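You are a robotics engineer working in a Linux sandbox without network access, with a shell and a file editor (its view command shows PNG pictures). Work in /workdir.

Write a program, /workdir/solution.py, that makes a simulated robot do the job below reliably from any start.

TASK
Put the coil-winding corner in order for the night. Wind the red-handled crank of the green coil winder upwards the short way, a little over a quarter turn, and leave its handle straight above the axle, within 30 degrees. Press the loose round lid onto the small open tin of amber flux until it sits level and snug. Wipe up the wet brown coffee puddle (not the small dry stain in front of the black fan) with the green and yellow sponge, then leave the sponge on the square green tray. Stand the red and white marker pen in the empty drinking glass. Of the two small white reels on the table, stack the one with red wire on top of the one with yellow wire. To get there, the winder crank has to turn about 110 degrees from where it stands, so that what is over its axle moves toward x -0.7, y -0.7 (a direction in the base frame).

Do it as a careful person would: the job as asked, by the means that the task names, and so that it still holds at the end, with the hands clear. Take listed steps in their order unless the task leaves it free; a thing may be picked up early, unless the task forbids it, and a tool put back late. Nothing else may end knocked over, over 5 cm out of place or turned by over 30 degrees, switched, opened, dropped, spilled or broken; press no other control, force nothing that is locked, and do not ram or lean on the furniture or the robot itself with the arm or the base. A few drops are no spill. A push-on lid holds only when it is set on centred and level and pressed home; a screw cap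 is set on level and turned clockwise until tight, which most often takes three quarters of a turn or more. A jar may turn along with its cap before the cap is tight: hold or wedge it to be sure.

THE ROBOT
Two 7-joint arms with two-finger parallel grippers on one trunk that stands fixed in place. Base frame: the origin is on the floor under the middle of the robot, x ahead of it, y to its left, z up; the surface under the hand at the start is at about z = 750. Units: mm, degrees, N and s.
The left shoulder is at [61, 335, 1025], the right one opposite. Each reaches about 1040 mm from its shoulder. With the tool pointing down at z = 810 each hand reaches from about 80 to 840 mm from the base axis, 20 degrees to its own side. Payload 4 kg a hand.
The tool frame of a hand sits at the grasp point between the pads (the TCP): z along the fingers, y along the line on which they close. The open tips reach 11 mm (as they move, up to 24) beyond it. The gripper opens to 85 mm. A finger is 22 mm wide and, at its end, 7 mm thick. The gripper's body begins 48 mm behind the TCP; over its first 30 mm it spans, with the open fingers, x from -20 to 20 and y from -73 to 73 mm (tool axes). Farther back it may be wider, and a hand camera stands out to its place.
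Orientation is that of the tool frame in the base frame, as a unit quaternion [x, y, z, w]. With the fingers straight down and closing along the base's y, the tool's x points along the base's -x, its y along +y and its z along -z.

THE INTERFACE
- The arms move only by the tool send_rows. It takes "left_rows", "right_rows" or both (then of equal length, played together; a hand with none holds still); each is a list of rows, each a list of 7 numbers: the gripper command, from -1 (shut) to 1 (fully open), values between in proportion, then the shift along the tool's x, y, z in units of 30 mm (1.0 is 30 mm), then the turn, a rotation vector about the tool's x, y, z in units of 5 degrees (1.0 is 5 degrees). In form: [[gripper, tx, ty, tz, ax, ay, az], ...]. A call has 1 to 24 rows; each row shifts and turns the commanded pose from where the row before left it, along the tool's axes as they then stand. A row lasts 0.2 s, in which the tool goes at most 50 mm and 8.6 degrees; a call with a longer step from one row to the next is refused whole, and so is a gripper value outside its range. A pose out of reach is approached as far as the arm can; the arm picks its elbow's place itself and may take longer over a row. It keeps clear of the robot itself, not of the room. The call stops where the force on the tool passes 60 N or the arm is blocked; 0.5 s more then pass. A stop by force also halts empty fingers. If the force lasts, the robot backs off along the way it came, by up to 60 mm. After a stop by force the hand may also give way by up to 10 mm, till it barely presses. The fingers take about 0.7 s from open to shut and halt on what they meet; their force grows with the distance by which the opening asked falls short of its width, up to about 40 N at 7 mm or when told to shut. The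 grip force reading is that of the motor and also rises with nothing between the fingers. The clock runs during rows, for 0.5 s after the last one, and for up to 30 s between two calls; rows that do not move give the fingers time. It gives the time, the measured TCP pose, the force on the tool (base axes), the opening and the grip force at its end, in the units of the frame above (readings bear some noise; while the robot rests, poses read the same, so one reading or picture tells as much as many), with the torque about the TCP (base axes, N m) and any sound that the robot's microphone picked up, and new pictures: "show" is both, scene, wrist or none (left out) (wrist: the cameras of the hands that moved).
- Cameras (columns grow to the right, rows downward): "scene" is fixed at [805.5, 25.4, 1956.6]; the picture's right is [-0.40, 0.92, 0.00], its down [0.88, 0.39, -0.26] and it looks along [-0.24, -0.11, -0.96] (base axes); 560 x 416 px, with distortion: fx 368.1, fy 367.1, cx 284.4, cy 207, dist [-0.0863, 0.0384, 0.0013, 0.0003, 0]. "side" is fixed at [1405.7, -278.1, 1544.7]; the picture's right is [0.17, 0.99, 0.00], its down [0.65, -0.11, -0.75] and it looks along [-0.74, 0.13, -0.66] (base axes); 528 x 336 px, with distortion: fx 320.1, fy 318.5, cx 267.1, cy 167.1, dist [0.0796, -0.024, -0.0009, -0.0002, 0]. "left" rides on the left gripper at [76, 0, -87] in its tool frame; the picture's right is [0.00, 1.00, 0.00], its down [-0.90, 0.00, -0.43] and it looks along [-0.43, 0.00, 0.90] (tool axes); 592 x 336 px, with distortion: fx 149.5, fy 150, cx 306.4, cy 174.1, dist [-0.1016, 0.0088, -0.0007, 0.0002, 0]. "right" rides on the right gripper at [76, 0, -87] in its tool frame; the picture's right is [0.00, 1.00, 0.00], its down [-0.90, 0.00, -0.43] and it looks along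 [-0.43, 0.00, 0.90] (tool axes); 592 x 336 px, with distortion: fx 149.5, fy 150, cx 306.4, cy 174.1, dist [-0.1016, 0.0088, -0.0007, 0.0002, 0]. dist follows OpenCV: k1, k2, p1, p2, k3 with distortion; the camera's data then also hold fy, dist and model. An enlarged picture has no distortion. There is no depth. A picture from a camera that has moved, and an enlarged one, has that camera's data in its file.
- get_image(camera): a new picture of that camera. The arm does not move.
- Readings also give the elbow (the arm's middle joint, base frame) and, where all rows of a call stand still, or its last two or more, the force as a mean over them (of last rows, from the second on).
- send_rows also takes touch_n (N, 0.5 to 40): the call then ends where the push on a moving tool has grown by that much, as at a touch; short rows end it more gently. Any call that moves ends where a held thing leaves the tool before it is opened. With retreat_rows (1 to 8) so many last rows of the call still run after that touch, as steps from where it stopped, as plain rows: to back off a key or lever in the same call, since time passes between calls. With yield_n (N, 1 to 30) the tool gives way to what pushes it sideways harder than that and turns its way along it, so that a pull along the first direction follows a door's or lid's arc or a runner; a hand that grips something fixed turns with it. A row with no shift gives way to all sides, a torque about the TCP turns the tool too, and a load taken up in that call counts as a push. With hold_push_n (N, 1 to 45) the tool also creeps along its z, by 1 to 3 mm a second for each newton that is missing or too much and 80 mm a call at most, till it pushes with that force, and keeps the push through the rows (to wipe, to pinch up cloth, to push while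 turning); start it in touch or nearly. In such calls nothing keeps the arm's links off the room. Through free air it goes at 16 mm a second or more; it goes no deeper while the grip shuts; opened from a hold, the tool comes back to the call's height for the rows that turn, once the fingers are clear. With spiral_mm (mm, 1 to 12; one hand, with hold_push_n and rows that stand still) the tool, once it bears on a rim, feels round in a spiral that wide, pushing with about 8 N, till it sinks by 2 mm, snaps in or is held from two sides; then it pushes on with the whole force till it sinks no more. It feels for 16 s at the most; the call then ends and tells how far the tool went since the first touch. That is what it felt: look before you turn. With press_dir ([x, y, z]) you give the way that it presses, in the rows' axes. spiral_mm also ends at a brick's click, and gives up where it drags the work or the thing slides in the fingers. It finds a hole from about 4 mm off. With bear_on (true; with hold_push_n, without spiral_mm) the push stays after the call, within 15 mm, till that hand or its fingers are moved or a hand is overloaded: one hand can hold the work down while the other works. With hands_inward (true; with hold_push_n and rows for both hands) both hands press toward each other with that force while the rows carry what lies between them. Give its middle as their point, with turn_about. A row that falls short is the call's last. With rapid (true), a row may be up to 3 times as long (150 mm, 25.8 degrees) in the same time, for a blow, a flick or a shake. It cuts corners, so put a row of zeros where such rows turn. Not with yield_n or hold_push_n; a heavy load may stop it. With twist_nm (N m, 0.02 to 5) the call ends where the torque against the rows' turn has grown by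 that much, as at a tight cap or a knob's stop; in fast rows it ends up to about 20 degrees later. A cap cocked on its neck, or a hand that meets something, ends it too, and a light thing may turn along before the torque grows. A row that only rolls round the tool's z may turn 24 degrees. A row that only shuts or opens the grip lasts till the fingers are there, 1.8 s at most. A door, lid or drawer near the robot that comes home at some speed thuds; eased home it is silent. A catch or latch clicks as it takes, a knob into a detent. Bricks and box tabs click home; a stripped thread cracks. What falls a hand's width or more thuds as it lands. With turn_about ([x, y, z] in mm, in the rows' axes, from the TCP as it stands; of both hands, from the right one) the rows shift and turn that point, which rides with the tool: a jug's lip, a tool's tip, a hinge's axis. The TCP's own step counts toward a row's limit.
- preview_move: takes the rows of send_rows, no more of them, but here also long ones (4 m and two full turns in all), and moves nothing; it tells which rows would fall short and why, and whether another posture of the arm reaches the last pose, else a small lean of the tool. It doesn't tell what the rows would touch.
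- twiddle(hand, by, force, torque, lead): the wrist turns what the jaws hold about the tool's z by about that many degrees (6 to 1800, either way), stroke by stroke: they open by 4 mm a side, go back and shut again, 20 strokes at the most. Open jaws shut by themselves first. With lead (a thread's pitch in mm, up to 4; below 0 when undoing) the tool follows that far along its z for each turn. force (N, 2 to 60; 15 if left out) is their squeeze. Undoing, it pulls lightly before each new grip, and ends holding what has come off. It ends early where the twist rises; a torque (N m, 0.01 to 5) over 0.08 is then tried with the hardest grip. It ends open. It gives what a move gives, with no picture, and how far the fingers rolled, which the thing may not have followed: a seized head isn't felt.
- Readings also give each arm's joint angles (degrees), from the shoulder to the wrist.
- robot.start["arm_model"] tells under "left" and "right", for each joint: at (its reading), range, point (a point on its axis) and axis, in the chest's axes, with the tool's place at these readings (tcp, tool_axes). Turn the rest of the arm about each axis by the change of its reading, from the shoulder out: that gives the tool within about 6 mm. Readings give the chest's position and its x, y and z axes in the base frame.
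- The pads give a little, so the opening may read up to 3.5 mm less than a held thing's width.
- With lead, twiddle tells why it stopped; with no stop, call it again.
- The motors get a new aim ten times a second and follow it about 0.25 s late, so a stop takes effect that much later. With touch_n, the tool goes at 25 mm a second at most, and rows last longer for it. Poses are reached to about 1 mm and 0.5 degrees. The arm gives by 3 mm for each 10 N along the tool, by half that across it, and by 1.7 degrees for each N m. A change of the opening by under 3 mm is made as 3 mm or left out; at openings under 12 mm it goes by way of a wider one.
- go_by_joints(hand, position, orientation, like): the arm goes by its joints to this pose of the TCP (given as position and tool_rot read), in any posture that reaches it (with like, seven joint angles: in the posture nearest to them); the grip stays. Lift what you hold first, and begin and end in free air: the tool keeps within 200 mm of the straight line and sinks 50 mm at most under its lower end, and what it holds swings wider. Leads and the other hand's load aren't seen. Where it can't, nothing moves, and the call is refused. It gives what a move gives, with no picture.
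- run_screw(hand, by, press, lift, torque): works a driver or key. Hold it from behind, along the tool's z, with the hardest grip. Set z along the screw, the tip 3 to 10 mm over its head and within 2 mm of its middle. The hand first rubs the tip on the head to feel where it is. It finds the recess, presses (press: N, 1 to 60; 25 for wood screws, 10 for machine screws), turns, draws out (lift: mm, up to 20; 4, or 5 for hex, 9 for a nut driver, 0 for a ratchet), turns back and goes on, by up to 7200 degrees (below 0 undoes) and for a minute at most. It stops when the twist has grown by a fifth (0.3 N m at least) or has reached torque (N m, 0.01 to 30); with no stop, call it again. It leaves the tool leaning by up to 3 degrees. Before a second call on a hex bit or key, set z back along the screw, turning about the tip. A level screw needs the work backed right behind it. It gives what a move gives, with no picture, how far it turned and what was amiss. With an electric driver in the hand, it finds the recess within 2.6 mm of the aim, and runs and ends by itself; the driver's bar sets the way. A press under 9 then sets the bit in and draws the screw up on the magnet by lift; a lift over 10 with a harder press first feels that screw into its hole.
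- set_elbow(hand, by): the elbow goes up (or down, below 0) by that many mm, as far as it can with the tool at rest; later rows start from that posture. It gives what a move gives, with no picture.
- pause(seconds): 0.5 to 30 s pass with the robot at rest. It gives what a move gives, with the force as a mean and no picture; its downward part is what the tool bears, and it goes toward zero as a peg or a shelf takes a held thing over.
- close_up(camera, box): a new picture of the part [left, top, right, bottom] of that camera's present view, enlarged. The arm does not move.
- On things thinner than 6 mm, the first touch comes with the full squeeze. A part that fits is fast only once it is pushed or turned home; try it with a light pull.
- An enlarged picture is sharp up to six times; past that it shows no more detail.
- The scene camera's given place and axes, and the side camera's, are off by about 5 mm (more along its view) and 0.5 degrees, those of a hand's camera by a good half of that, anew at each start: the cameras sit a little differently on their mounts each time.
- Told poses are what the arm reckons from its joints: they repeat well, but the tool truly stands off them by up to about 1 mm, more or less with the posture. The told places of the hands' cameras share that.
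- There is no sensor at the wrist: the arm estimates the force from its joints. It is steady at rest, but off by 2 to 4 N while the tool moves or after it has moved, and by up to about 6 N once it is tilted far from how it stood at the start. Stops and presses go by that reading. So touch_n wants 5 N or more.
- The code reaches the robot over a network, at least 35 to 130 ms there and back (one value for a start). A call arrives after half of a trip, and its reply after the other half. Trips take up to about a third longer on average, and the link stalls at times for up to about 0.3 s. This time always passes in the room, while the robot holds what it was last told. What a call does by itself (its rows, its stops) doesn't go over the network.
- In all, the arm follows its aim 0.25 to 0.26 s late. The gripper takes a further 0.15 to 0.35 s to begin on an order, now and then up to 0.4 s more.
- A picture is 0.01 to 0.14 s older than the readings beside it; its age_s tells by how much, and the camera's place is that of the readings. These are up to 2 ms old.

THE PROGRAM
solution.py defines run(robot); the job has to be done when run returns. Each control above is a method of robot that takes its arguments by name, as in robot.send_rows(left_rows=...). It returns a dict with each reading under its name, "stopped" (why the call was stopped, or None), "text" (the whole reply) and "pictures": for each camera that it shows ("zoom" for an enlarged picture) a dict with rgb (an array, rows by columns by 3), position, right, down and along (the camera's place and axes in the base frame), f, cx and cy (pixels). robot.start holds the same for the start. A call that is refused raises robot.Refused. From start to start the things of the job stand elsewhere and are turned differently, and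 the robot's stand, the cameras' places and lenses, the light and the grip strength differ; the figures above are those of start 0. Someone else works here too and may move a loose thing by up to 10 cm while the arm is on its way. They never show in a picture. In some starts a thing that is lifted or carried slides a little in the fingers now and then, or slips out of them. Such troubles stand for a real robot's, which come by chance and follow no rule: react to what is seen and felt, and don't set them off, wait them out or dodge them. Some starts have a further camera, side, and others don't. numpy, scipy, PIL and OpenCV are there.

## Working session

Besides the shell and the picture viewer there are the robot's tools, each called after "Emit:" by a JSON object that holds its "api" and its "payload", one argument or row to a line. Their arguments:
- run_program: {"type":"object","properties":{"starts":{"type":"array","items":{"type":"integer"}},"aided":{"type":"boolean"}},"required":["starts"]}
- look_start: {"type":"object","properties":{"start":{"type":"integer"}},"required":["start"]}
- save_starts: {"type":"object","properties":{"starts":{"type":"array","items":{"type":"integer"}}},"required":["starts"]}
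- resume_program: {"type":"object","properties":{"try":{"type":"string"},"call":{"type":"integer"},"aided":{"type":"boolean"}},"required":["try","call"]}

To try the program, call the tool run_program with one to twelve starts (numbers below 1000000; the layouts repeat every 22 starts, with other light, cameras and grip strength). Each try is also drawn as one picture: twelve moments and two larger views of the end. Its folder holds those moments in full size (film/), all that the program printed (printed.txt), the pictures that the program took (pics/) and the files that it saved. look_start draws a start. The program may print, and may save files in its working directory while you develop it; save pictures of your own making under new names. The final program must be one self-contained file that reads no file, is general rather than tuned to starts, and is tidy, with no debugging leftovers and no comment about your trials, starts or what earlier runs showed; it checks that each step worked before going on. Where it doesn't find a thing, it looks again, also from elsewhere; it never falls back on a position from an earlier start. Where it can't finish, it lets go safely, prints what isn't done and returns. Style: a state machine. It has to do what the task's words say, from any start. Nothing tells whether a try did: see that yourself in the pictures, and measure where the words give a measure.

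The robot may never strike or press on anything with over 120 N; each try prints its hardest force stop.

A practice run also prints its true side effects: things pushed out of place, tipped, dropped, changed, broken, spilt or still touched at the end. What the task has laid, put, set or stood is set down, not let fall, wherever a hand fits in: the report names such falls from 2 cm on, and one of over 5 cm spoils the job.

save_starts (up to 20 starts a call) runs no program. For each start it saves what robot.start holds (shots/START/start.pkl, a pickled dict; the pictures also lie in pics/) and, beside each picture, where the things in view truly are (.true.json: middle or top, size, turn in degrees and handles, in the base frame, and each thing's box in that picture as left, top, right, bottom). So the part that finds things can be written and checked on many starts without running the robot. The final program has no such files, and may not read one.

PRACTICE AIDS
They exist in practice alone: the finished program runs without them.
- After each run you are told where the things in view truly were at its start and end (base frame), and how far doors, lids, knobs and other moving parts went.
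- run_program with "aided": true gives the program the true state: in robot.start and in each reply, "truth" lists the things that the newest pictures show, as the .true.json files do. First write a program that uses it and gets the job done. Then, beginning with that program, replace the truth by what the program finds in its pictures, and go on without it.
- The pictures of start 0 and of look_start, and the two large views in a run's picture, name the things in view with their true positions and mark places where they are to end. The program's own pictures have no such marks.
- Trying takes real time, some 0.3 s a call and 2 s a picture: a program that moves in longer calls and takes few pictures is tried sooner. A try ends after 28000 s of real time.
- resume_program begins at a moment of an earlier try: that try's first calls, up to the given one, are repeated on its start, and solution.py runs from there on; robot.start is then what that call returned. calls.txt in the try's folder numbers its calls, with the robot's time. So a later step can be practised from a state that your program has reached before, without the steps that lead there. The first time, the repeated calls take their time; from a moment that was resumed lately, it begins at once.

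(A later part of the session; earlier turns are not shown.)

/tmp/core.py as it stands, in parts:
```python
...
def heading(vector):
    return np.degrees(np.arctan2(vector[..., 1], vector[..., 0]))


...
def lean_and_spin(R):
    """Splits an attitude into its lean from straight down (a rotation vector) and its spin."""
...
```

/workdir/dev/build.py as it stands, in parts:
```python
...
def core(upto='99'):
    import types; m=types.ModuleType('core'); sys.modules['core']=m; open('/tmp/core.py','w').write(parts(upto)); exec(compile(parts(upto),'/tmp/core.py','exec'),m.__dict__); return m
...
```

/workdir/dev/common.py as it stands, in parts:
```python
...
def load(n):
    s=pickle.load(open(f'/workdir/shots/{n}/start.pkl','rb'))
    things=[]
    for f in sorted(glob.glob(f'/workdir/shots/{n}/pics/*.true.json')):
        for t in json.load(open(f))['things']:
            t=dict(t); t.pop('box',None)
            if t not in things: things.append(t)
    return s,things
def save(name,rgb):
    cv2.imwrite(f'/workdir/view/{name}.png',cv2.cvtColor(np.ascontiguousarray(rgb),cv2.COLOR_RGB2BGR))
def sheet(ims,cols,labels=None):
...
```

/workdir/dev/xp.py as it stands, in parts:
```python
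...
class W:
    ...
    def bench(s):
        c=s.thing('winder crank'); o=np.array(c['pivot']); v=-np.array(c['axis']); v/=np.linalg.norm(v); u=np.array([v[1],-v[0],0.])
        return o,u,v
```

```bash
cd /workdir/dev; for f in common.py build.py truth.py t_plan.py lay.py rect.py xp.py zs.py; do echo "#### $f"; cat $f; done
```

```text
#### common.py
import pickle, json, numpy as np, cv2, glob, os
def load(n):
    s=pickle.load(open(f'/workdir/shots/{n}/start.pkl','rb'))
    things=[]
    for f in sorted(glob.glob(f'/workdir/shots/{n}/pics/*.true.json')):
        for t in json.load(open(f))['things']:
            t=dict(t); t.pop('box',None)
            if t not in things: things.append(t)
    return s,things
def save(name,rgb):
    cv2.imwrite(f'/workdir/view/{name}.png',cv2.cvtColor(np.ascontiguousarray(rgb),cv2.COLOR_RGB2BGR))
def sheet(ims,cols,labels=None):
    h=max(i.shape[0] for i in ims); w=max(i.shape[1] for i in ims)
    rows=(len(ims)+cols-1)//cols
    out=np.zeros((rows*h,cols*w,3),np.uint8)
    for k,i in enumerate(ims):
        if i.ndim==2: i=np.dstack([i]*3)
        r,c=divmod(k,cols); out[r*h:r*h+i.shape[0],c*w:c*w+i.shape[1]]=i
        if labels is not None:
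            cv2.putText(out,str(labels[k]),(c*w+4,r*h+16),cv2.FONT_HERSHEY_SIMPLEX,0.5,(0,0,0),3)
            cv2.putText(out,str(labels[k]),(c*w+4,r*h+16),cv2.FONT_HERSHEY_SIMPLEX,0.5,(255,255,0),1)
    return out
#### build.py
import glob,sys
def parts(upto='99'): return ''.join(open(f).read() for f in sorted(glob.glob('/workdir/src/*.py')) if f.split('/')[-1][:2]<=upto)
def core(upto='99'):
    import types; m=types.ModuleType('core'); sys.modules['core']=m; open('/tmp/core.py','w').write(parts(upto)); exec(compile(parts(upto),'/tmp/core.py','exec'),m.__dict__); return m
if __name__=='__main__':
    s=parts(sys.argv[2] if len(sys.argv)>2 else '99')
    if len(sys.argv)>1: s+='\n\n'+open(sys.argv[1]).read()
    open('/workdir/solution.py','w').write(s)
#### truth.py
"""bench from the truth"""
from lay import *
import build
RED={0:0,1:1,2:0,3:1}
class BoxClutter:
    def __init__(s,C,w):
        B=C.block
        s.C=C; s.solids=[C.solid_at(w,b) for b in (B((-10,-335,0),(100,-205,34)),B((38,-335,0),(80,-205,158)),B((-22,-510,0),(110,-400,88)),B((-80,-600,0),(110,-550,52)),B((172,62,0),(228,118,85)),B((-90,-575,0),(-70,-340,8)))]
    def distance(s,P): return np.min([s.C.solid_distance(b,P) for b in s.solids],0)
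def poses_from(C,T,old=None):
    P={}; reels=[]
    for t in T:
        n=t['name']; c=t['centre']
        if n=='winder crank':
            v=-np.array(t['axis']); P['winder']=C.standing(t['pivot'],C.heading(v)-90); P['crank']=180-t['now']
        elif n=='wire reel':
            if not any(np.linalg.norm(np.array(c)-r.p-[0,0,18])<3 for r in reels): reels.append(C.standing(c,0,c[2]-18))
        elif n=='sponge':
            k=np.array(t['corners'])[:,:2]; e=max((k[0]-k[1],k[1]-k[2]),key=np.linalg.norm); P['sponge']=C.standing(c,C.heading(e),c[2]-16)
        else:
            m={'flux tin':'tin','flux tin lid':'lid','pin tray':'tray','marker pen':'pen','rinsing glass':'glass'}.get(n)
            if m: P[m]=C.standing(c,t['yaw'],t['foot_top_z'][0])
    return P,reels
def layout(C,n):
    T=load(n%22)[1]+(load(n%22+22)[1] if n%22<18 else [])
    P,reels=poses_from(C,T[::-1]); assert len(reels)==2,(n,reels)
    w=P['winder']; reels.sort(key=lambda r:(r.p-w.p)@w.R[:,1]); P['red reel'],P['yellow reel']=reels
    if 'lid' not in P: P['lid']=C.standing(w.p+w.R@[-280,-330,0])
    return P
def make_bench(C,n):
    P=layout(C,n); b=C.Bench([[60,335,0],[60,-335,0]]); b.crank=P.pop('crank'); b.poses=P; b.clutter=BoxClutter(C,P['winder']); return b
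class FakeRobot:
    def __init__(s,st): s.start=st
#### t_plan.py
from truth import *
import time,sys
C=build.core('45')
for n in (map(int,sys.argv[1:]) if len(sys.argv)>1 else range(22)):
    b=make_bench(C,n); b.crank=0; link=C.Link(FakeRobot(load(n)[0])); hands=[C.Hand(link,s) for s in ('left','right')]
    o=[]
    for name in C.HOMES:
        t=time.time(); S,H=C.source_stop(b,name),C.home_stop(b,name); v=C.plan_transfer(hands,S,H); dt=time.time()-t
        if v is None: o.append(f'{name[:3]} NONE'); continue
        grip=C.chained(C.inverted(b.poses[name]),v.goal); lv=H.best_visit(v.hand,grip) if name!='pen' else None
        if name=='pen':
            if grip.p[0]>0: grip=C.chained(C.Pose(np.zeros(3),C.turn(2,180.)),grip)
            lv=H.best_visit(v.hand,grip)
        R=v.goal.R; pitch=-np.degrees(np.arcsin(R[2,0])); roll=np.degrees(np.arcsin(R[2,1]))
        o.append(f"{name[:3]} {v.hand.side[0]} p{pitch:.0f} r{roll:.0f} c{v.cost:.1f}/{lv.cost:.1f} g{S.hand_room.hand_gap(v.goal,S.opening):.0f}/{H.hand_room.hand_gap(lv.goal,H.opening):.0f} w{len(v.empty_way)}{len(v.loaded_way)} {dt:.0f}s")
        b.poses[name]=C.among(H.poses,0)
    print(n,' | '.join(o),flush=True)
#### lay.py
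from common import *
def bench(T):
    c=[t for t in T if t['name']=='winder crank'][0]
    o=np.array(c['pivot'][:2]); v=-np.array(c['axis'][:2]); v/=np.linalg.norm(v); u=np.array([v[1],-v[0]])
    return o,u,v
def proj(p,P):
    d=np.array(P)-p['position']; x,y,z=d@p['right'],d@p['down'],d@p['along']; x/=z;y/=z
    k1,k2=p['dist'][:2]; r2=x*x+y*y;k=1+k1*r2+k2*r2*r2
    return p['cx']+p['f']*x*k,p['cy']+p['fy']*y*k
if __name__=='__main__':
    img=np.full((700,1350,3),255,np.uint8)
    col={'wire reel':(255,0,0),'flux tin':(255,150,0),'flux tin lid':(0,0,0),'rinsing glass':(0,150,255),'sponge':(150,150,0),'pin tray':(0,160,0),'marker pen':(200,0,200)}
    def px(a,b): return (int(b+1050),int(a+400))
    for n in range(40):
        s,T=load(n); o,u,v=bench(T)
        for t in T:
            c=np.array(t['centre'][:2])-o; a,b=c@u,c@v
            if t['name'] in col:
                x,y=proj(s['pictures']['scene'],t['centre'])
                if not(15<x<545 and 15<y<400): print('outside scene',n,t['name'],round(x),round(y))
                if n>=22: continue
                if t['name']=='marker pen':
                    e=np.array([np.cos(np.radians(t['yaw'])),np.sin(np.radians(t['yaw']))])*67
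                    cv2.line(img,px(a-e@u,b-e@v),px(a+e@u,b+e@v),col[t['name']],2)
                else: cv2.circle(img,px(a,b),int(t.get('size',[60])[0]/2),col[t['name']],1)
                cv2.putText(img,str(n),px(a+4,b-6),0,0.4,col[t['name']])
            elif 'size' in t:
                cv2.rectangle(img,px(a-t['size'][1]/2,b-t['size'][0]/2),px(a+t['size'][1]/2,b+t['size'][0]/2),(90,90,90),1)
            else: cv2.circle(img,px(a,b),3,(90,90,90),-1)
    cv2.line(img,px(0,-90),px(0,40),(0,0,0),3); cv2.line(img,px(50,45),px(50,95),(200,0,0),8)
    save('lay',img)
#### rect.py
from common import *
from xp import proj, Rot
def rect(pic,O,a,b,ra,rb,sc=2.0,grid=20):
    A,B=np.meshgrid(np.arange(ra[0],ra[1],1/sc),np.arange(rb[0],rb[1],1/sc))
    P=O+A[...,None]*a+B[...,None]*b
    u,v=proj(pic,P); im=cv2.remap(pic['rgb'],u.astype(np.float32),v.astype(np.float32),cv2.INTER_CUBIC)
    im=(255*(im/255.)**0.6).astype(np.uint8); g=im.copy()
    for x in range(int(np.ceil(ra[0]/grid)*grid),int(ra[1]),grid):
        X=int((x-ra[0])*sc); cv2.line(g,(X,0),(X,9999),(0,0,255),1); cv2.putText(im,str(x),(X-10,im.shape[0]-4),0,0.33,(255,0,0))
    for y in range(int(np.ceil(rb[0]/grid)*grid),int(rb[1]),grid):
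        Y=int((y-rb[0])*sc); cv2.line(g,(0,Y),(9999,Y),(0,0,255),1); cv2.putText(im,str(y),(0,Y+3),0,0.33,(255,0,0))
    return cv2.addWeighted(im,0.8,g,0.2,0)
def Z(run,k): return pickle.load(open(glob.glob(f'/workdir/runs/{run}*/z{k:02d}*.pkl')[0],'rb'))
if __name__=='__main__':
    ims=[]
    for k in (1,2,3,4):
        z=Z('004',k); s=z['state']; p=np.array(s['right_position']); R=Rot.from_quat(s['right_tool_rot']).as_matrix()
        ims.append(rect(z['pic'],p,R[:,0] if k==1 else R[:,1],R[:,2],(-100,110),(-240,40)))
        print(R.T@(z['pic']['position']-p))
    save('z',sheet(ims,4))
    o=np.array([590,280,0.]);X,Y,Zz=np.eye(3)
    ims=[rect(Z('004',5)['pic'],o+Zz*845,X,Y,(-60,170),(-130,110),2.3),rect(Z('004',5)['pic'],o+Zz*760,X,Y,(-60,170),(-130,110),2.3),rect(Z('004',6)['pic'],o+Zz*760,X,Y,(-60,170),(-130,110),2.3),
      rect(Z('004',7)['pic'],o+Zz*750,Y,Zz,(-130,110),(-10,150),2.3),rect(Z('004',9)['pic'],o+Zz*750+Y*20,X,Zz,(-60,170),(-10,150),2.3),rect(Z('004',9)['pic'],o+Zz*750+Y*42,X,Zz,(-60,170),(-10,150),2.3)]
    save('z2',sheet(ims,3))
#### xp.py
"""experiment helpers"""
import numpy as np, cv2, pickle
from scipy.spatial.transform import Rotation as Rot
DOWN=np.diag([-1.,1.,-1.])
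def rz(a): return Rot.from_euler('z',a,degrees=True).as_matrix()
def att(spin,tilt=0,toward=0):
    t=np.radians(tilt)*np.array([np.sin(np.radians(toward)),-np.cos(np.radians(toward)),0])
    return Rot.from_rotvec(t).as_matrix()@rz(spin)@DOWN
def split(R):
    z=R[:,2]; h=np.hypot(z[0],z[1]); a=np.arctan2(h,-z[2])
    t=np.array([z[1],-z[0],0])*(a/h if h>1e-9 else 0)
    M=Rot.from_rotvec(-t).as_matrix()@R@DOWN
    return t,np.degrees(np.arctan2(M[1,0],M[0,0]))
def wrap(a): return (a+180)%360-180
class Hand:
    def __init__(s,robot,name,st): s.r=robot; s.n=name; s.st=st; s.g=1.0
    def get(s,k): return s.st['r'][f'{s.n}_{k}']
    @property
    def p(s): return np.array(s.get('position'))
    @property
    def R(s): return Rot.from_quat(s.get('tool_rot')).as_matrix()
    def send(s,rows,**kw):
        for i in range(0,len(rows),24):
            r=s.r.send_rows(**{s.n+'_rows':[[float(x) for x in w] for w in rows[i:i+24]]},**kw); s.st['r']=r
            if r['stopped']: print('   stopped:',r['stopped']); break
        return r
    def rows(s,poses):
        p,R=s.p,s.R; out=[]
        for q,Q in poses:
            out.append([s.g,*(R.T@(q-p)/30),*(Rot.from_matrix(R.T@Q).as_rotvec(degrees=True)/5)]); p,R=q,Q
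        return out
    def line(s,p0,R0,p1,R1,step=35,extra=0):
        t0,s0=split(R0); t1,s1=split(R1); ds=wrap(s1-s0)+extra
        n=int(max(1,np.ceil(max(np.linalg.norm(p1-p0)/step,(abs(ds)+np.degrees(np.linalg.norm(t1-t0)))/7.5))))
        return [(p0+(p1-p0)*k,Rot.from_rotvec(t0+(t1-t0)*k).as_matrix()@rz(s0+ds*k)@DOWN) for k in np.arange(1,n+1)/n]
    def go(s,p,R=None,step=35,auto=True,**kw):
        p=np.array(p,float); R=s.R if R is None else R
        extra=0
        if auto:
            ds=wrap(split(R)[1]-split(s.R)[1]); q7=s.get('joint angles')[6]
            sh=np.array([61,335 if s.n=='left' else -335])
            az=lambda q:np.degrees(np.arctan2(q[1]-sh[1],q[0]-sh[0]))
            e=q7-ds+wrap(az(p)-az(s.p))
            if abs(ds)>10: extra=360 if e>178 else -360 if e<-178 else 0
        r=s.send(s.rows(s.line(s.p,s.R,p,R,step,extra)),**kw)
        s.log('go',p,R); return r
    def log(s,w,p=None,R=None):
        e='' if p is None else f'err {np.round(s.p-p,1)} {np.degrees(Rot.from_matrix(s.R.T@R).magnitude()):.1f}'
        print(f"{s.n[0]} {w} t={s.st['r']['t']} p={s.p} {e} F={s.get('contact_force')} w={s.get('grip_width')} ff={s.get('finger_force')} q={np.round(s.get('joint angles')).astype(int)}")
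    def grip(s,w,n=1,**kw):
        s.g=float(np.clip(w/42.5-1,-1,1)); r=s.send([[s.g,0,0,0,0,0,0]]*n,**kw); s.log(f'grip {w}'); return r
def proj(p,P):
    d=np.array(P,float)-p['position']; x,y,z=d@p['right'],d@p['down'],d@p['along']; x=x/z;y=y/z
    k1,k2=p['dist'][:2] if 'dist' in p else (0,0); r2=x*x+y*y;k=1+k1*r2+k2*r2*r2
    return p['cx']+p['f']*x*k,p['cy']+p.get('fy',p['f'])*y*k
class W:
    def __init__(s,robot):
        s.r=robot; s.st={'r':robot.start}; s.L=Hand(robot,'left',s.st); s.R=Hand(robot,'right',s.st); s.T=robot.start.get('truth',[]); s.k=0
        for h in (s.L,s.R):
            if h.get('finger_force')>5: h.g=-1.0
    def thing(s,n,k=0): return [t for t in s.T if t['name']==n][k]
    def zoom(s,cam,P,half,tag=''):
        if cam in('left','right'):
            h=s.L if cam=='left' else s.R
            p=dict(position=h.p+h.R@[76,0,-87],right=h.R@[0,1,0],down=h.R@[-.9026,0,-.4305],along=h.R@[-.4305,0,.9026],f=149.5,fy=150,cx=306.4,cy=174.1,dist=[-.1016,.0088]); w,hh=592,336
        else: p=s.r.start['pictures'][cam]; hh,w=p['rgb'].shape[:2]
        u,v=proj(p,P); a=half*p['f']/((np.array(P)-p['position'])@p['along']); b=a*hh/w
        r=s.r.close_up(camera=cam,box=[int(max(0,u-a)),int(max(0,v-b)),int(min(w,u+a)),int(min(hh,v+b))])
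        z=r['pictures']['zoom']; s.k+=1
        pickle.dump(dict(pic=z,truth=r.get('truth'),cam=cam,state={k:v for k,v in s.st['r'].items() if k not in('pictures','truth','text')}),open(f'z{s.k:02d}_{tag}.pkl','wb'))
        if r.get('truth'): s.last=r['truth']
        return z
    def bench(s):
        c=s.thing('winder crank'); o=np.array(c['pivot']); v=-np.array(c['axis']); v/=np.linalg.norm(v); u=np.array([v[1],-v[0],0.])
        return o,u,v
#### zs.py
import sys
from common import *
d=sorted(glob.glob('/workdir/runs/*'))[-1] if sys.argv[1]=='-' else '/workdir/runs/'+sys.argv[1]
fs=sorted(glob.glob(d+'/z*.pkl'))
if len(sys.argv)>3: fs=[f for f in fs if any(k in os.path.basename(f) for k in sys.argv[3:])]
save('z',sheet([pickle.load(open(f,'rb'))['pic']['rgb'] for f in fs],int(sys.argv[2]),[os.path.basename(f)[:-4] for f in fs]))
```

View /workdir/start0/pics/000_scene.png

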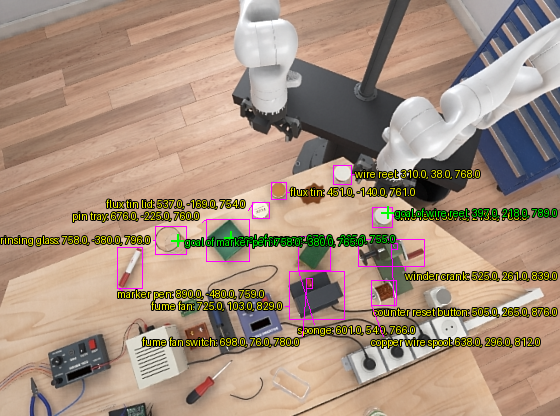

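```bash
cd /workdir/dev; cat xp2.py; python3 -c "
from common import *
ims=[load(n)[0]['pictures']['scene']['rgb'] for n in (1,2,5,8,12,16)]
save('z',sheet(ims,3,[1,2,5,8,12,16]))
"
```

```text
"""experiments on top of the core"""
import sys; sys.path.insert(0,'/workdir/dev')
from xp import *
import build; C=build.core('20')
A=C.attitude; UP=C.UP
def tip(w): return 11+57.15*(np.sqrt(1-(0.648-(85-w)/114.3)**2)-0.7616)
class X(W):
    def __init__(s,robot):
        super().__init__(robot); m=pickle.load(open('/workdir/shots/0/start.pkl','rb'))['arm_model']
        for h in (s.L,s.R): h.k=C.Linkage(m[h.n],[0,0,1025])
    def best(s,h,ps,Rs):
        """ps: list of points; Rs candidates"""
        Rs=np.array(Rs); q,st=h.k.best_postures([(np.tile(p,(len(Rs),1)),Rs) for p in ps])
        c=st+np.abs(q-h.get('joint angles')).max(1)/200; i=c.argmin(); return i,q[i],st[i]
    def jump(s,h,p,R,q=None):
        p=np.array(p,float)
        if q is None: _,q,st=s.best(h,[p],[R])
        t=s.st['r']['t']
        r=s.r.go_by_joints(hand=h.n,position=p.tolist(),orientation=Rot.from_matrix(R).as_quat().tolist(),like=q.tolist()); s.st['r']=r
        h.log(f'jump {r["t"]-t:.1f}s want{np.round(q).astype(int)}',p,R)
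        if r['stopped']: print(r['stopped'])
    def rest(s,h,t=0.6):
        s.st['r']=s.r.pause(seconds=t); h.log('rest')
    def say(s): print('   |',' | '.join(l for l in s.st['r']['text'].split('\n') if not l.startswith(('left_','right_','chest','t:','left joints','right joints'))))
_go=Hand.go
Hand.go=lambda s,p,R=None,step=35,**k:_go(s,p,R,step,auto=False,**k)
```

View /workdir/view/z.png

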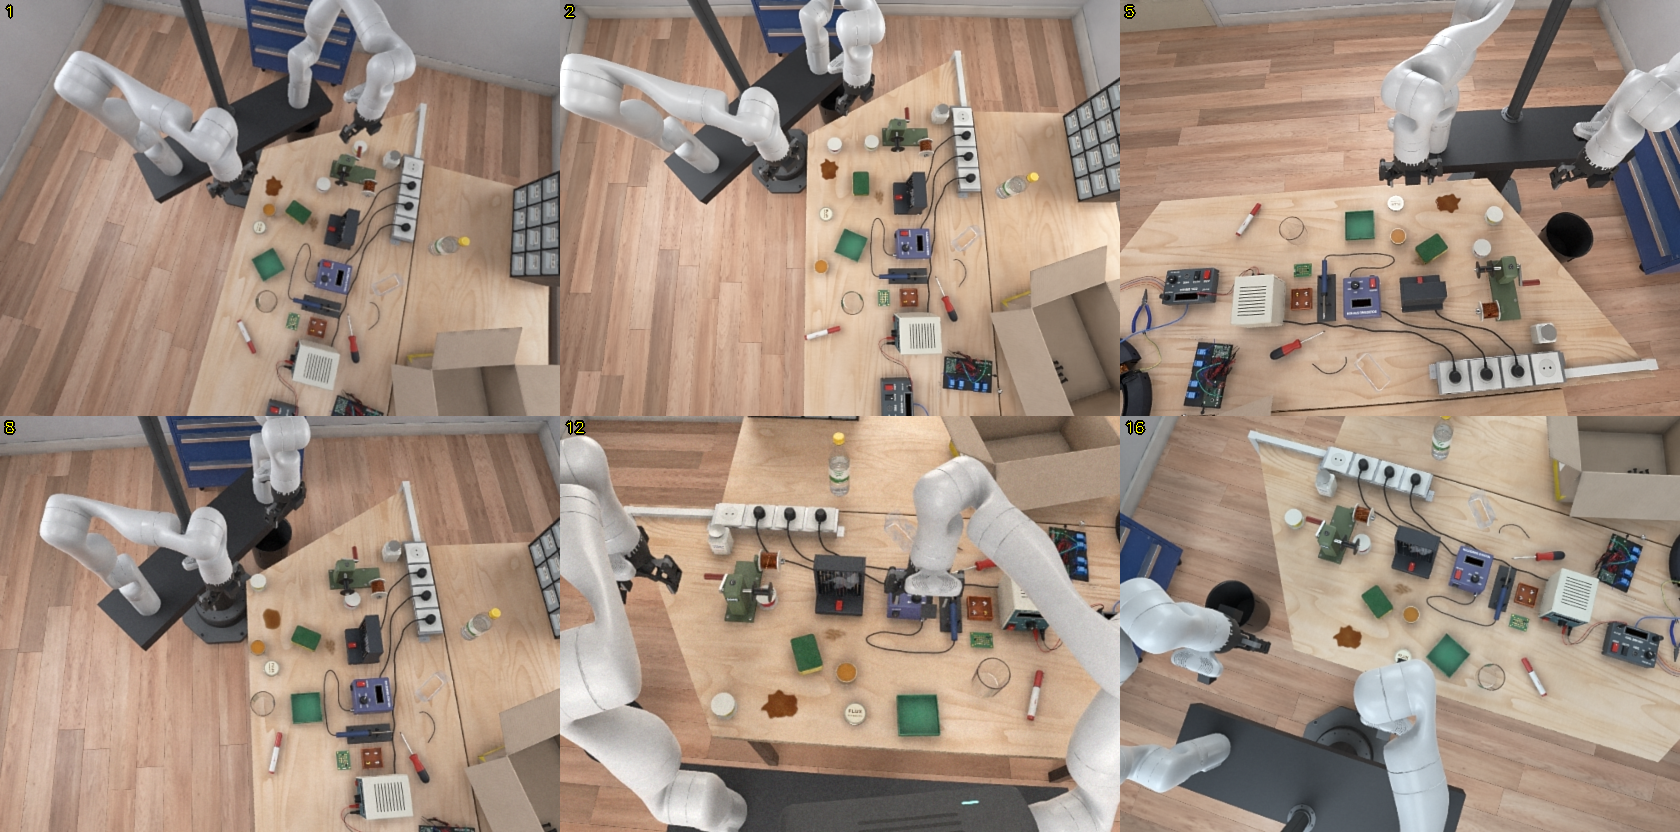

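```bash
cd /workdir/dev; python3 -c "
from truth import *
C=build.core('45')
for n in range(22):
    s,T=load(n); o,u,v=bench(T)
    f=lambda h:(np.round(s[h+'_position']).astype(int).tolist(), np.round(np.degrees(np.linalg.norm(C.lean_and_spin(C.Rotation.from_quat(s[h+'_tool_rot']).as_matrix())[0]))),np.round(s[h+'_joint angles']).astype(int)[[0,4,5,6]].tolist())
    print(n,*f('left'),*f('right'),'cam',np.round(s['pictures']['scene']['position']).astype(int),'o',np.round(o).astype(int),round(C.heading(u)))
"
```

```text
0 [441, 128, 1100] 0.0 [7, 9, 87, 144] [429, -164, 1148] 0.0 [1, 8, 94, 148] cam [ 806   25 1957] o [502 262] 45
1 [466, 280, 1097] 0.0 [-8, 5, 85, 168] [436, -146, 1132] 0.0 [8, 7, 92, 148] cam [ 742 -174 1942] o [467 297] 45
2 [434, 153, 1066] 0.0 [-4, 12, 81, 143] [435, -149, 1073] 0.0 [-2, 11, 82, 143] cam [ 770 -249 1925] o [537 297] 45
3 [431, 160, 1122] 0.0 [-6, 12, 90, 144] [414, -198, 1137] 0.0 [-12, 8, 92, 151] cam [ 907  146 2316] o [502 262] 45
4 [401, 224, 1142] 0.0 [1, 2, 92, 160] [430, -162, 1121] 0.0 [-4, 10, 90, 146] cam [ 830  127 1837] o [467 297] 45
5 [456, -58, 1140] 0.0 [33, 26, 109, 124] [424, -462, 1147] 0.0 [26, -12, 95, -146] cam [ 814 -507 1914] o [ 590 -170] 0
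6 [414, 199, 1160] 0.0 [-16, 10, 96, 150] [407, -212, 1140] 0.0 [-15, 7, 92, 154] cam [ 643   89 1944] o [502 262] 45
7 [458, 293, 1100] 0.0 [-43, 32, 94, 143] [424, -177, 1131] 0.0 [-4, 8, 91, 149] cam [ 715  -68 1938] o [537 297] 45
8 [364, 95, 1162] 0.0 [36, 0, 96, 142] [412, -203, 1160] 0.0 [-20, 11, 96, 149] cam [ 818 -427 2190] o [537 226] 45
9 [447, 108, 1121] 0.0 [16, 7, 91, 145] [395, -234, 1128] 0.0 [128, 24, 94, 137] cam [ 850   96 1891] o [537 226] 45
10 [427, 169, 1108] 0.0 [-16, 17, 89, 140] [433, -155, 1067] 0.0 [-1, 10, 80, 145] cam [ 891   84 1908] o [502 262] 45
11 [408, 212, 1144] 0.0 [2, 3, 92, 158] [443, -121, 1074] 0.0 [6, 11, 83, 141] cam [ 585  102 1913] o [467 297] 45
12 [429, 458, 1123] 0.0 [0, -4, 89, -156] [454, -66, 1083] 0.0 [24, 6, 86, 141] cam [ -11   47 1877] o [590 380] 0
13 [388, 246, 1142] 0.0 [127, 29, 100, 131] [447, -108, 1066] 0.0 [11, 10, 82, 142] cam [ 534  -96 1948] o [640 330] 0
14 [418, 192, 1114] 0.0 [2, 4, 87, 154] [440, -132, 1132] 0.0 [8, 9, 93, 145] cam [ 922 -173 2272] o [537 297] 45
15 [543, -12, 1071] 0.0 [32, 6, 98, 142] [392, -491, 1134] 0.0 [-1, -4, 90, -149] cam [ 798 -588 1878] o [ 540 -170] 0
16 [424, 179, 1155] 0.0 [5, 5, 95, 153] [428, -168, 1147] 0.0 [-1, 8, 94, 148] cam [ 444 -172 1955] o [790 180] 0
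17 [409, 210, 1129] 0.0 [-35, 24, 95, 135] [419, -188, 1124] 0.0 [-8, 8, 90, 150] cam [ 788  151 1902] o [502 262] 45
18 [435, 150, 1077] 0.0 [0, 10, 82, 144] [438, -139, 1079] 0.0 [-1, 12, 83, 141] cam [ 745   73 1922] o [502 262] 45
19 [421, 185, 1159] 0.0 [0, 6, 96, 152] [427, -170, 1091] 0.0 [-13, 14, 85, 143] cam [ 635 -227 1976] o [502 262] 45
20 [421, 185, 1136] 0.0 [-21, 17, 93, 141] [450, -94, 1080] 0.0 [16, 8, 85, 142] cam [ 598 -170 2250] o [590 280] 0
21 [414, 200, 1092] 0.0 [-10, 7, 83, 152] [439, -138, 1064] 0.0 [1, 12, 81, 142] cam [ 746 -192 1950] o [502 262] 45
```

```bash
cd /workdir/dev; python3 -c "
from common import *
s,T=load(5); print(list(s.keys())); print(s['text'][:1500]); 
for t in T: print({k:v for k,v in t.items() if k in ('name','centre','size','now','yaw')})
"; tail -30 ../runs/007_start9/printed.txt | cut -c1-220
```

```text
['stopped', 'text', 't', 'left_position', 'left_tool_rot', 'left_contact_force', 'left_moment', 'left_grip_width', 'left_finger_force', 'left_joint angles', 'left_elbow', 'right_position', 'right_tool_rot', 'right_contact_force', 'right_moment', 'right_grip_width', 'right_finger_force', 'right_joint angles', 'right_elbow', 'chest position', 'chest axes', 'pictures', 'arm_model']
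t: 0.0
left_position: [455.6, -58.4, 1140.1]
left_tool_rot: [-0.001, 1.0, 0.001, 0.0]
left_contact_force: [0.0, 0.0, 0.0]
left_moment: [0.0, 0.0, 0.0]
left_grip_width: 85.2
left_finger_force: 0.1
left_joint angles: [32.7, 40.7, -38.9, 35.7, 25.6, 108.7, 124.5]
left_elbow: [292.0, 189.2, 1346.0]
right_position: [423.7, -462.3, 1147.2]
right_tool_rot: [0.0, 1.0, -0.001, 0.001]
right_contact_force: [0.0, 0.0, 0.0]
right_moment: [0.0, 0.0, 0.0]
right_grip_width: 85.2
right_finger_force: 0.0
right_joint angles: [25.9, 14.0, 61.9, 78.3, -12.4, 94.7, -145.7]
right_elbow: [160.2, -291.0, 1432.0]
chest position: [-0.1, -0.2, 1024.7]
chest axes: [[1.0, 0.0, 0.0], [0.0, 1.0, 0.0], [0.0, 0.0, 1.0]]
{'name': 'winder crank', 'centre': [606.0, -187.0, 839.0], 'now': 70.0}
{'name': 'flux tin', 'centre': [438.0, -500.0, 761.0], 'size': [54.0, 54.0, 22.0], 'yaw': 41.0}
{'name': 'sponge', 'centre': [490.0, -392.0, 766.0]}
{'name': 'pin tray', 'centre': [385.0, -630.0, 760.0], 'size': [100.0, 100.0, 20.0], 'yaw': -90.0}
{'name': 'marker pen', 'centre': [334.0, -1024.0, 759.0], 'size': [135.0, 20.0, 18.0], 'yaw': 149.0}
{'name': 'rinsing glass', 'centre': [409.0, -844.0, 796.0], 'size': [80.0, 78.0, 92.0], 'yaw': 114.0}
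{'name': 'wire reel', 'centre': [503.0, -224.0, 768.0], 'size': [58.0, 58.0, 36.0], 'yaw': -24.0}
{'name': 'wire reel', 'centre': [388.0, -162.0, 768.0], 'size': [58.0, 58.0, 36.0], 'yaw': -12.0}
{'name': 'counter reset button', 'centre': [595.0, -170.0, 876.0], 'now': -0.0}
{'name': 'fan rotor', 'centre': [646.0, -440.0, 842.0], 'now': 0.0}
{'name': 'soldering station heater switch', 'centre': [603.0, -588.0, 829.0], 'now': 8.0}
{'name': 'heat dial', 'centre': [605.0, -642.0, 834.0], 'now': -60.0}
{'name': 'fume fan switch', 'centre': [598.0, -440.0, 780.0], 'now': 8.0}
{'name': 'flux tin lid', 'centre': [310.0, -500.0, 754.0], 'size': [58.0, 58.0, 9.0], 'yaw': -90.0}
{'name': 'fume fan', 'centre': [635.0, -440.0, 829.0], 'size': [130.0, 110.0, 158.0], 'yaw': -90.0}
{'name': 'soldering iron cord', 'centre': [511.0, -625.0, 757.0]}
   stopped: stopped in row 1 (right hand): the held thing left the tool; the commanded pose is now the measured one
   stopped: stopped in row 7 (right hand): the force on the tool changed by as much as was asked; the commanded pose now lies on the row's line, as far along as the tool got
0 9 w 56.9 held [-2.  2.  0.] 0 dz 14.0 after [-2.  4.  0.] 0
0 26 w 57.1 held [ 0. -1. 51.] 0 dz -0.6 after [0. 0. 0.] 0
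   stopped: stopped in row 9 (right hand): the force on the tool changed by as much as was asked; the commanded pose now lies on the row's line, as far along as the tool got
-40 9 w 57.6 held [ 1. -1. 50.] 0 dz 0.4 after [1. 0. 0.] 0
-65 9 w 57.6 held [ 1.  0. 49.] 0 dz 0.9 after [ 1. -1.  0.] 0
   stopped: stopped in row 9 (right hand): the force on the tool changed by as much as was asked; the commanded pose now lies on the row's line, as far along as the tool got
-65 18 w 57.1 held [ 1.  1. 50.] 0 dz 0.2 after [1. 1. 0.] 0
off 5 [ 5.  0. 22.] -> 790.0 False [ 6.  0. 13.] 11 [-3.6, -0.3, 14.1]
off 3.5 [ 6.  0. 22.] -> 789.9 False [ 7.  1. 13.] 11 [-3.5, -1.5, 13.9]
off 2.5 [ 5. -1. 21.] -> 790.1 False [ 6. -1. 13.] 11 [-4.4, -1.2, 14.5]
off 1.5 [ 3.  1. 21.] -> 789.9 False [ 5.  0. 13.] 10 [-4.8, -4.0, 13.8]
off 0 [ 6.  0. 15.] -> 789.8 False [ 7.  0. 13.] 11 [-2.8, -0.6, 14.7]
```

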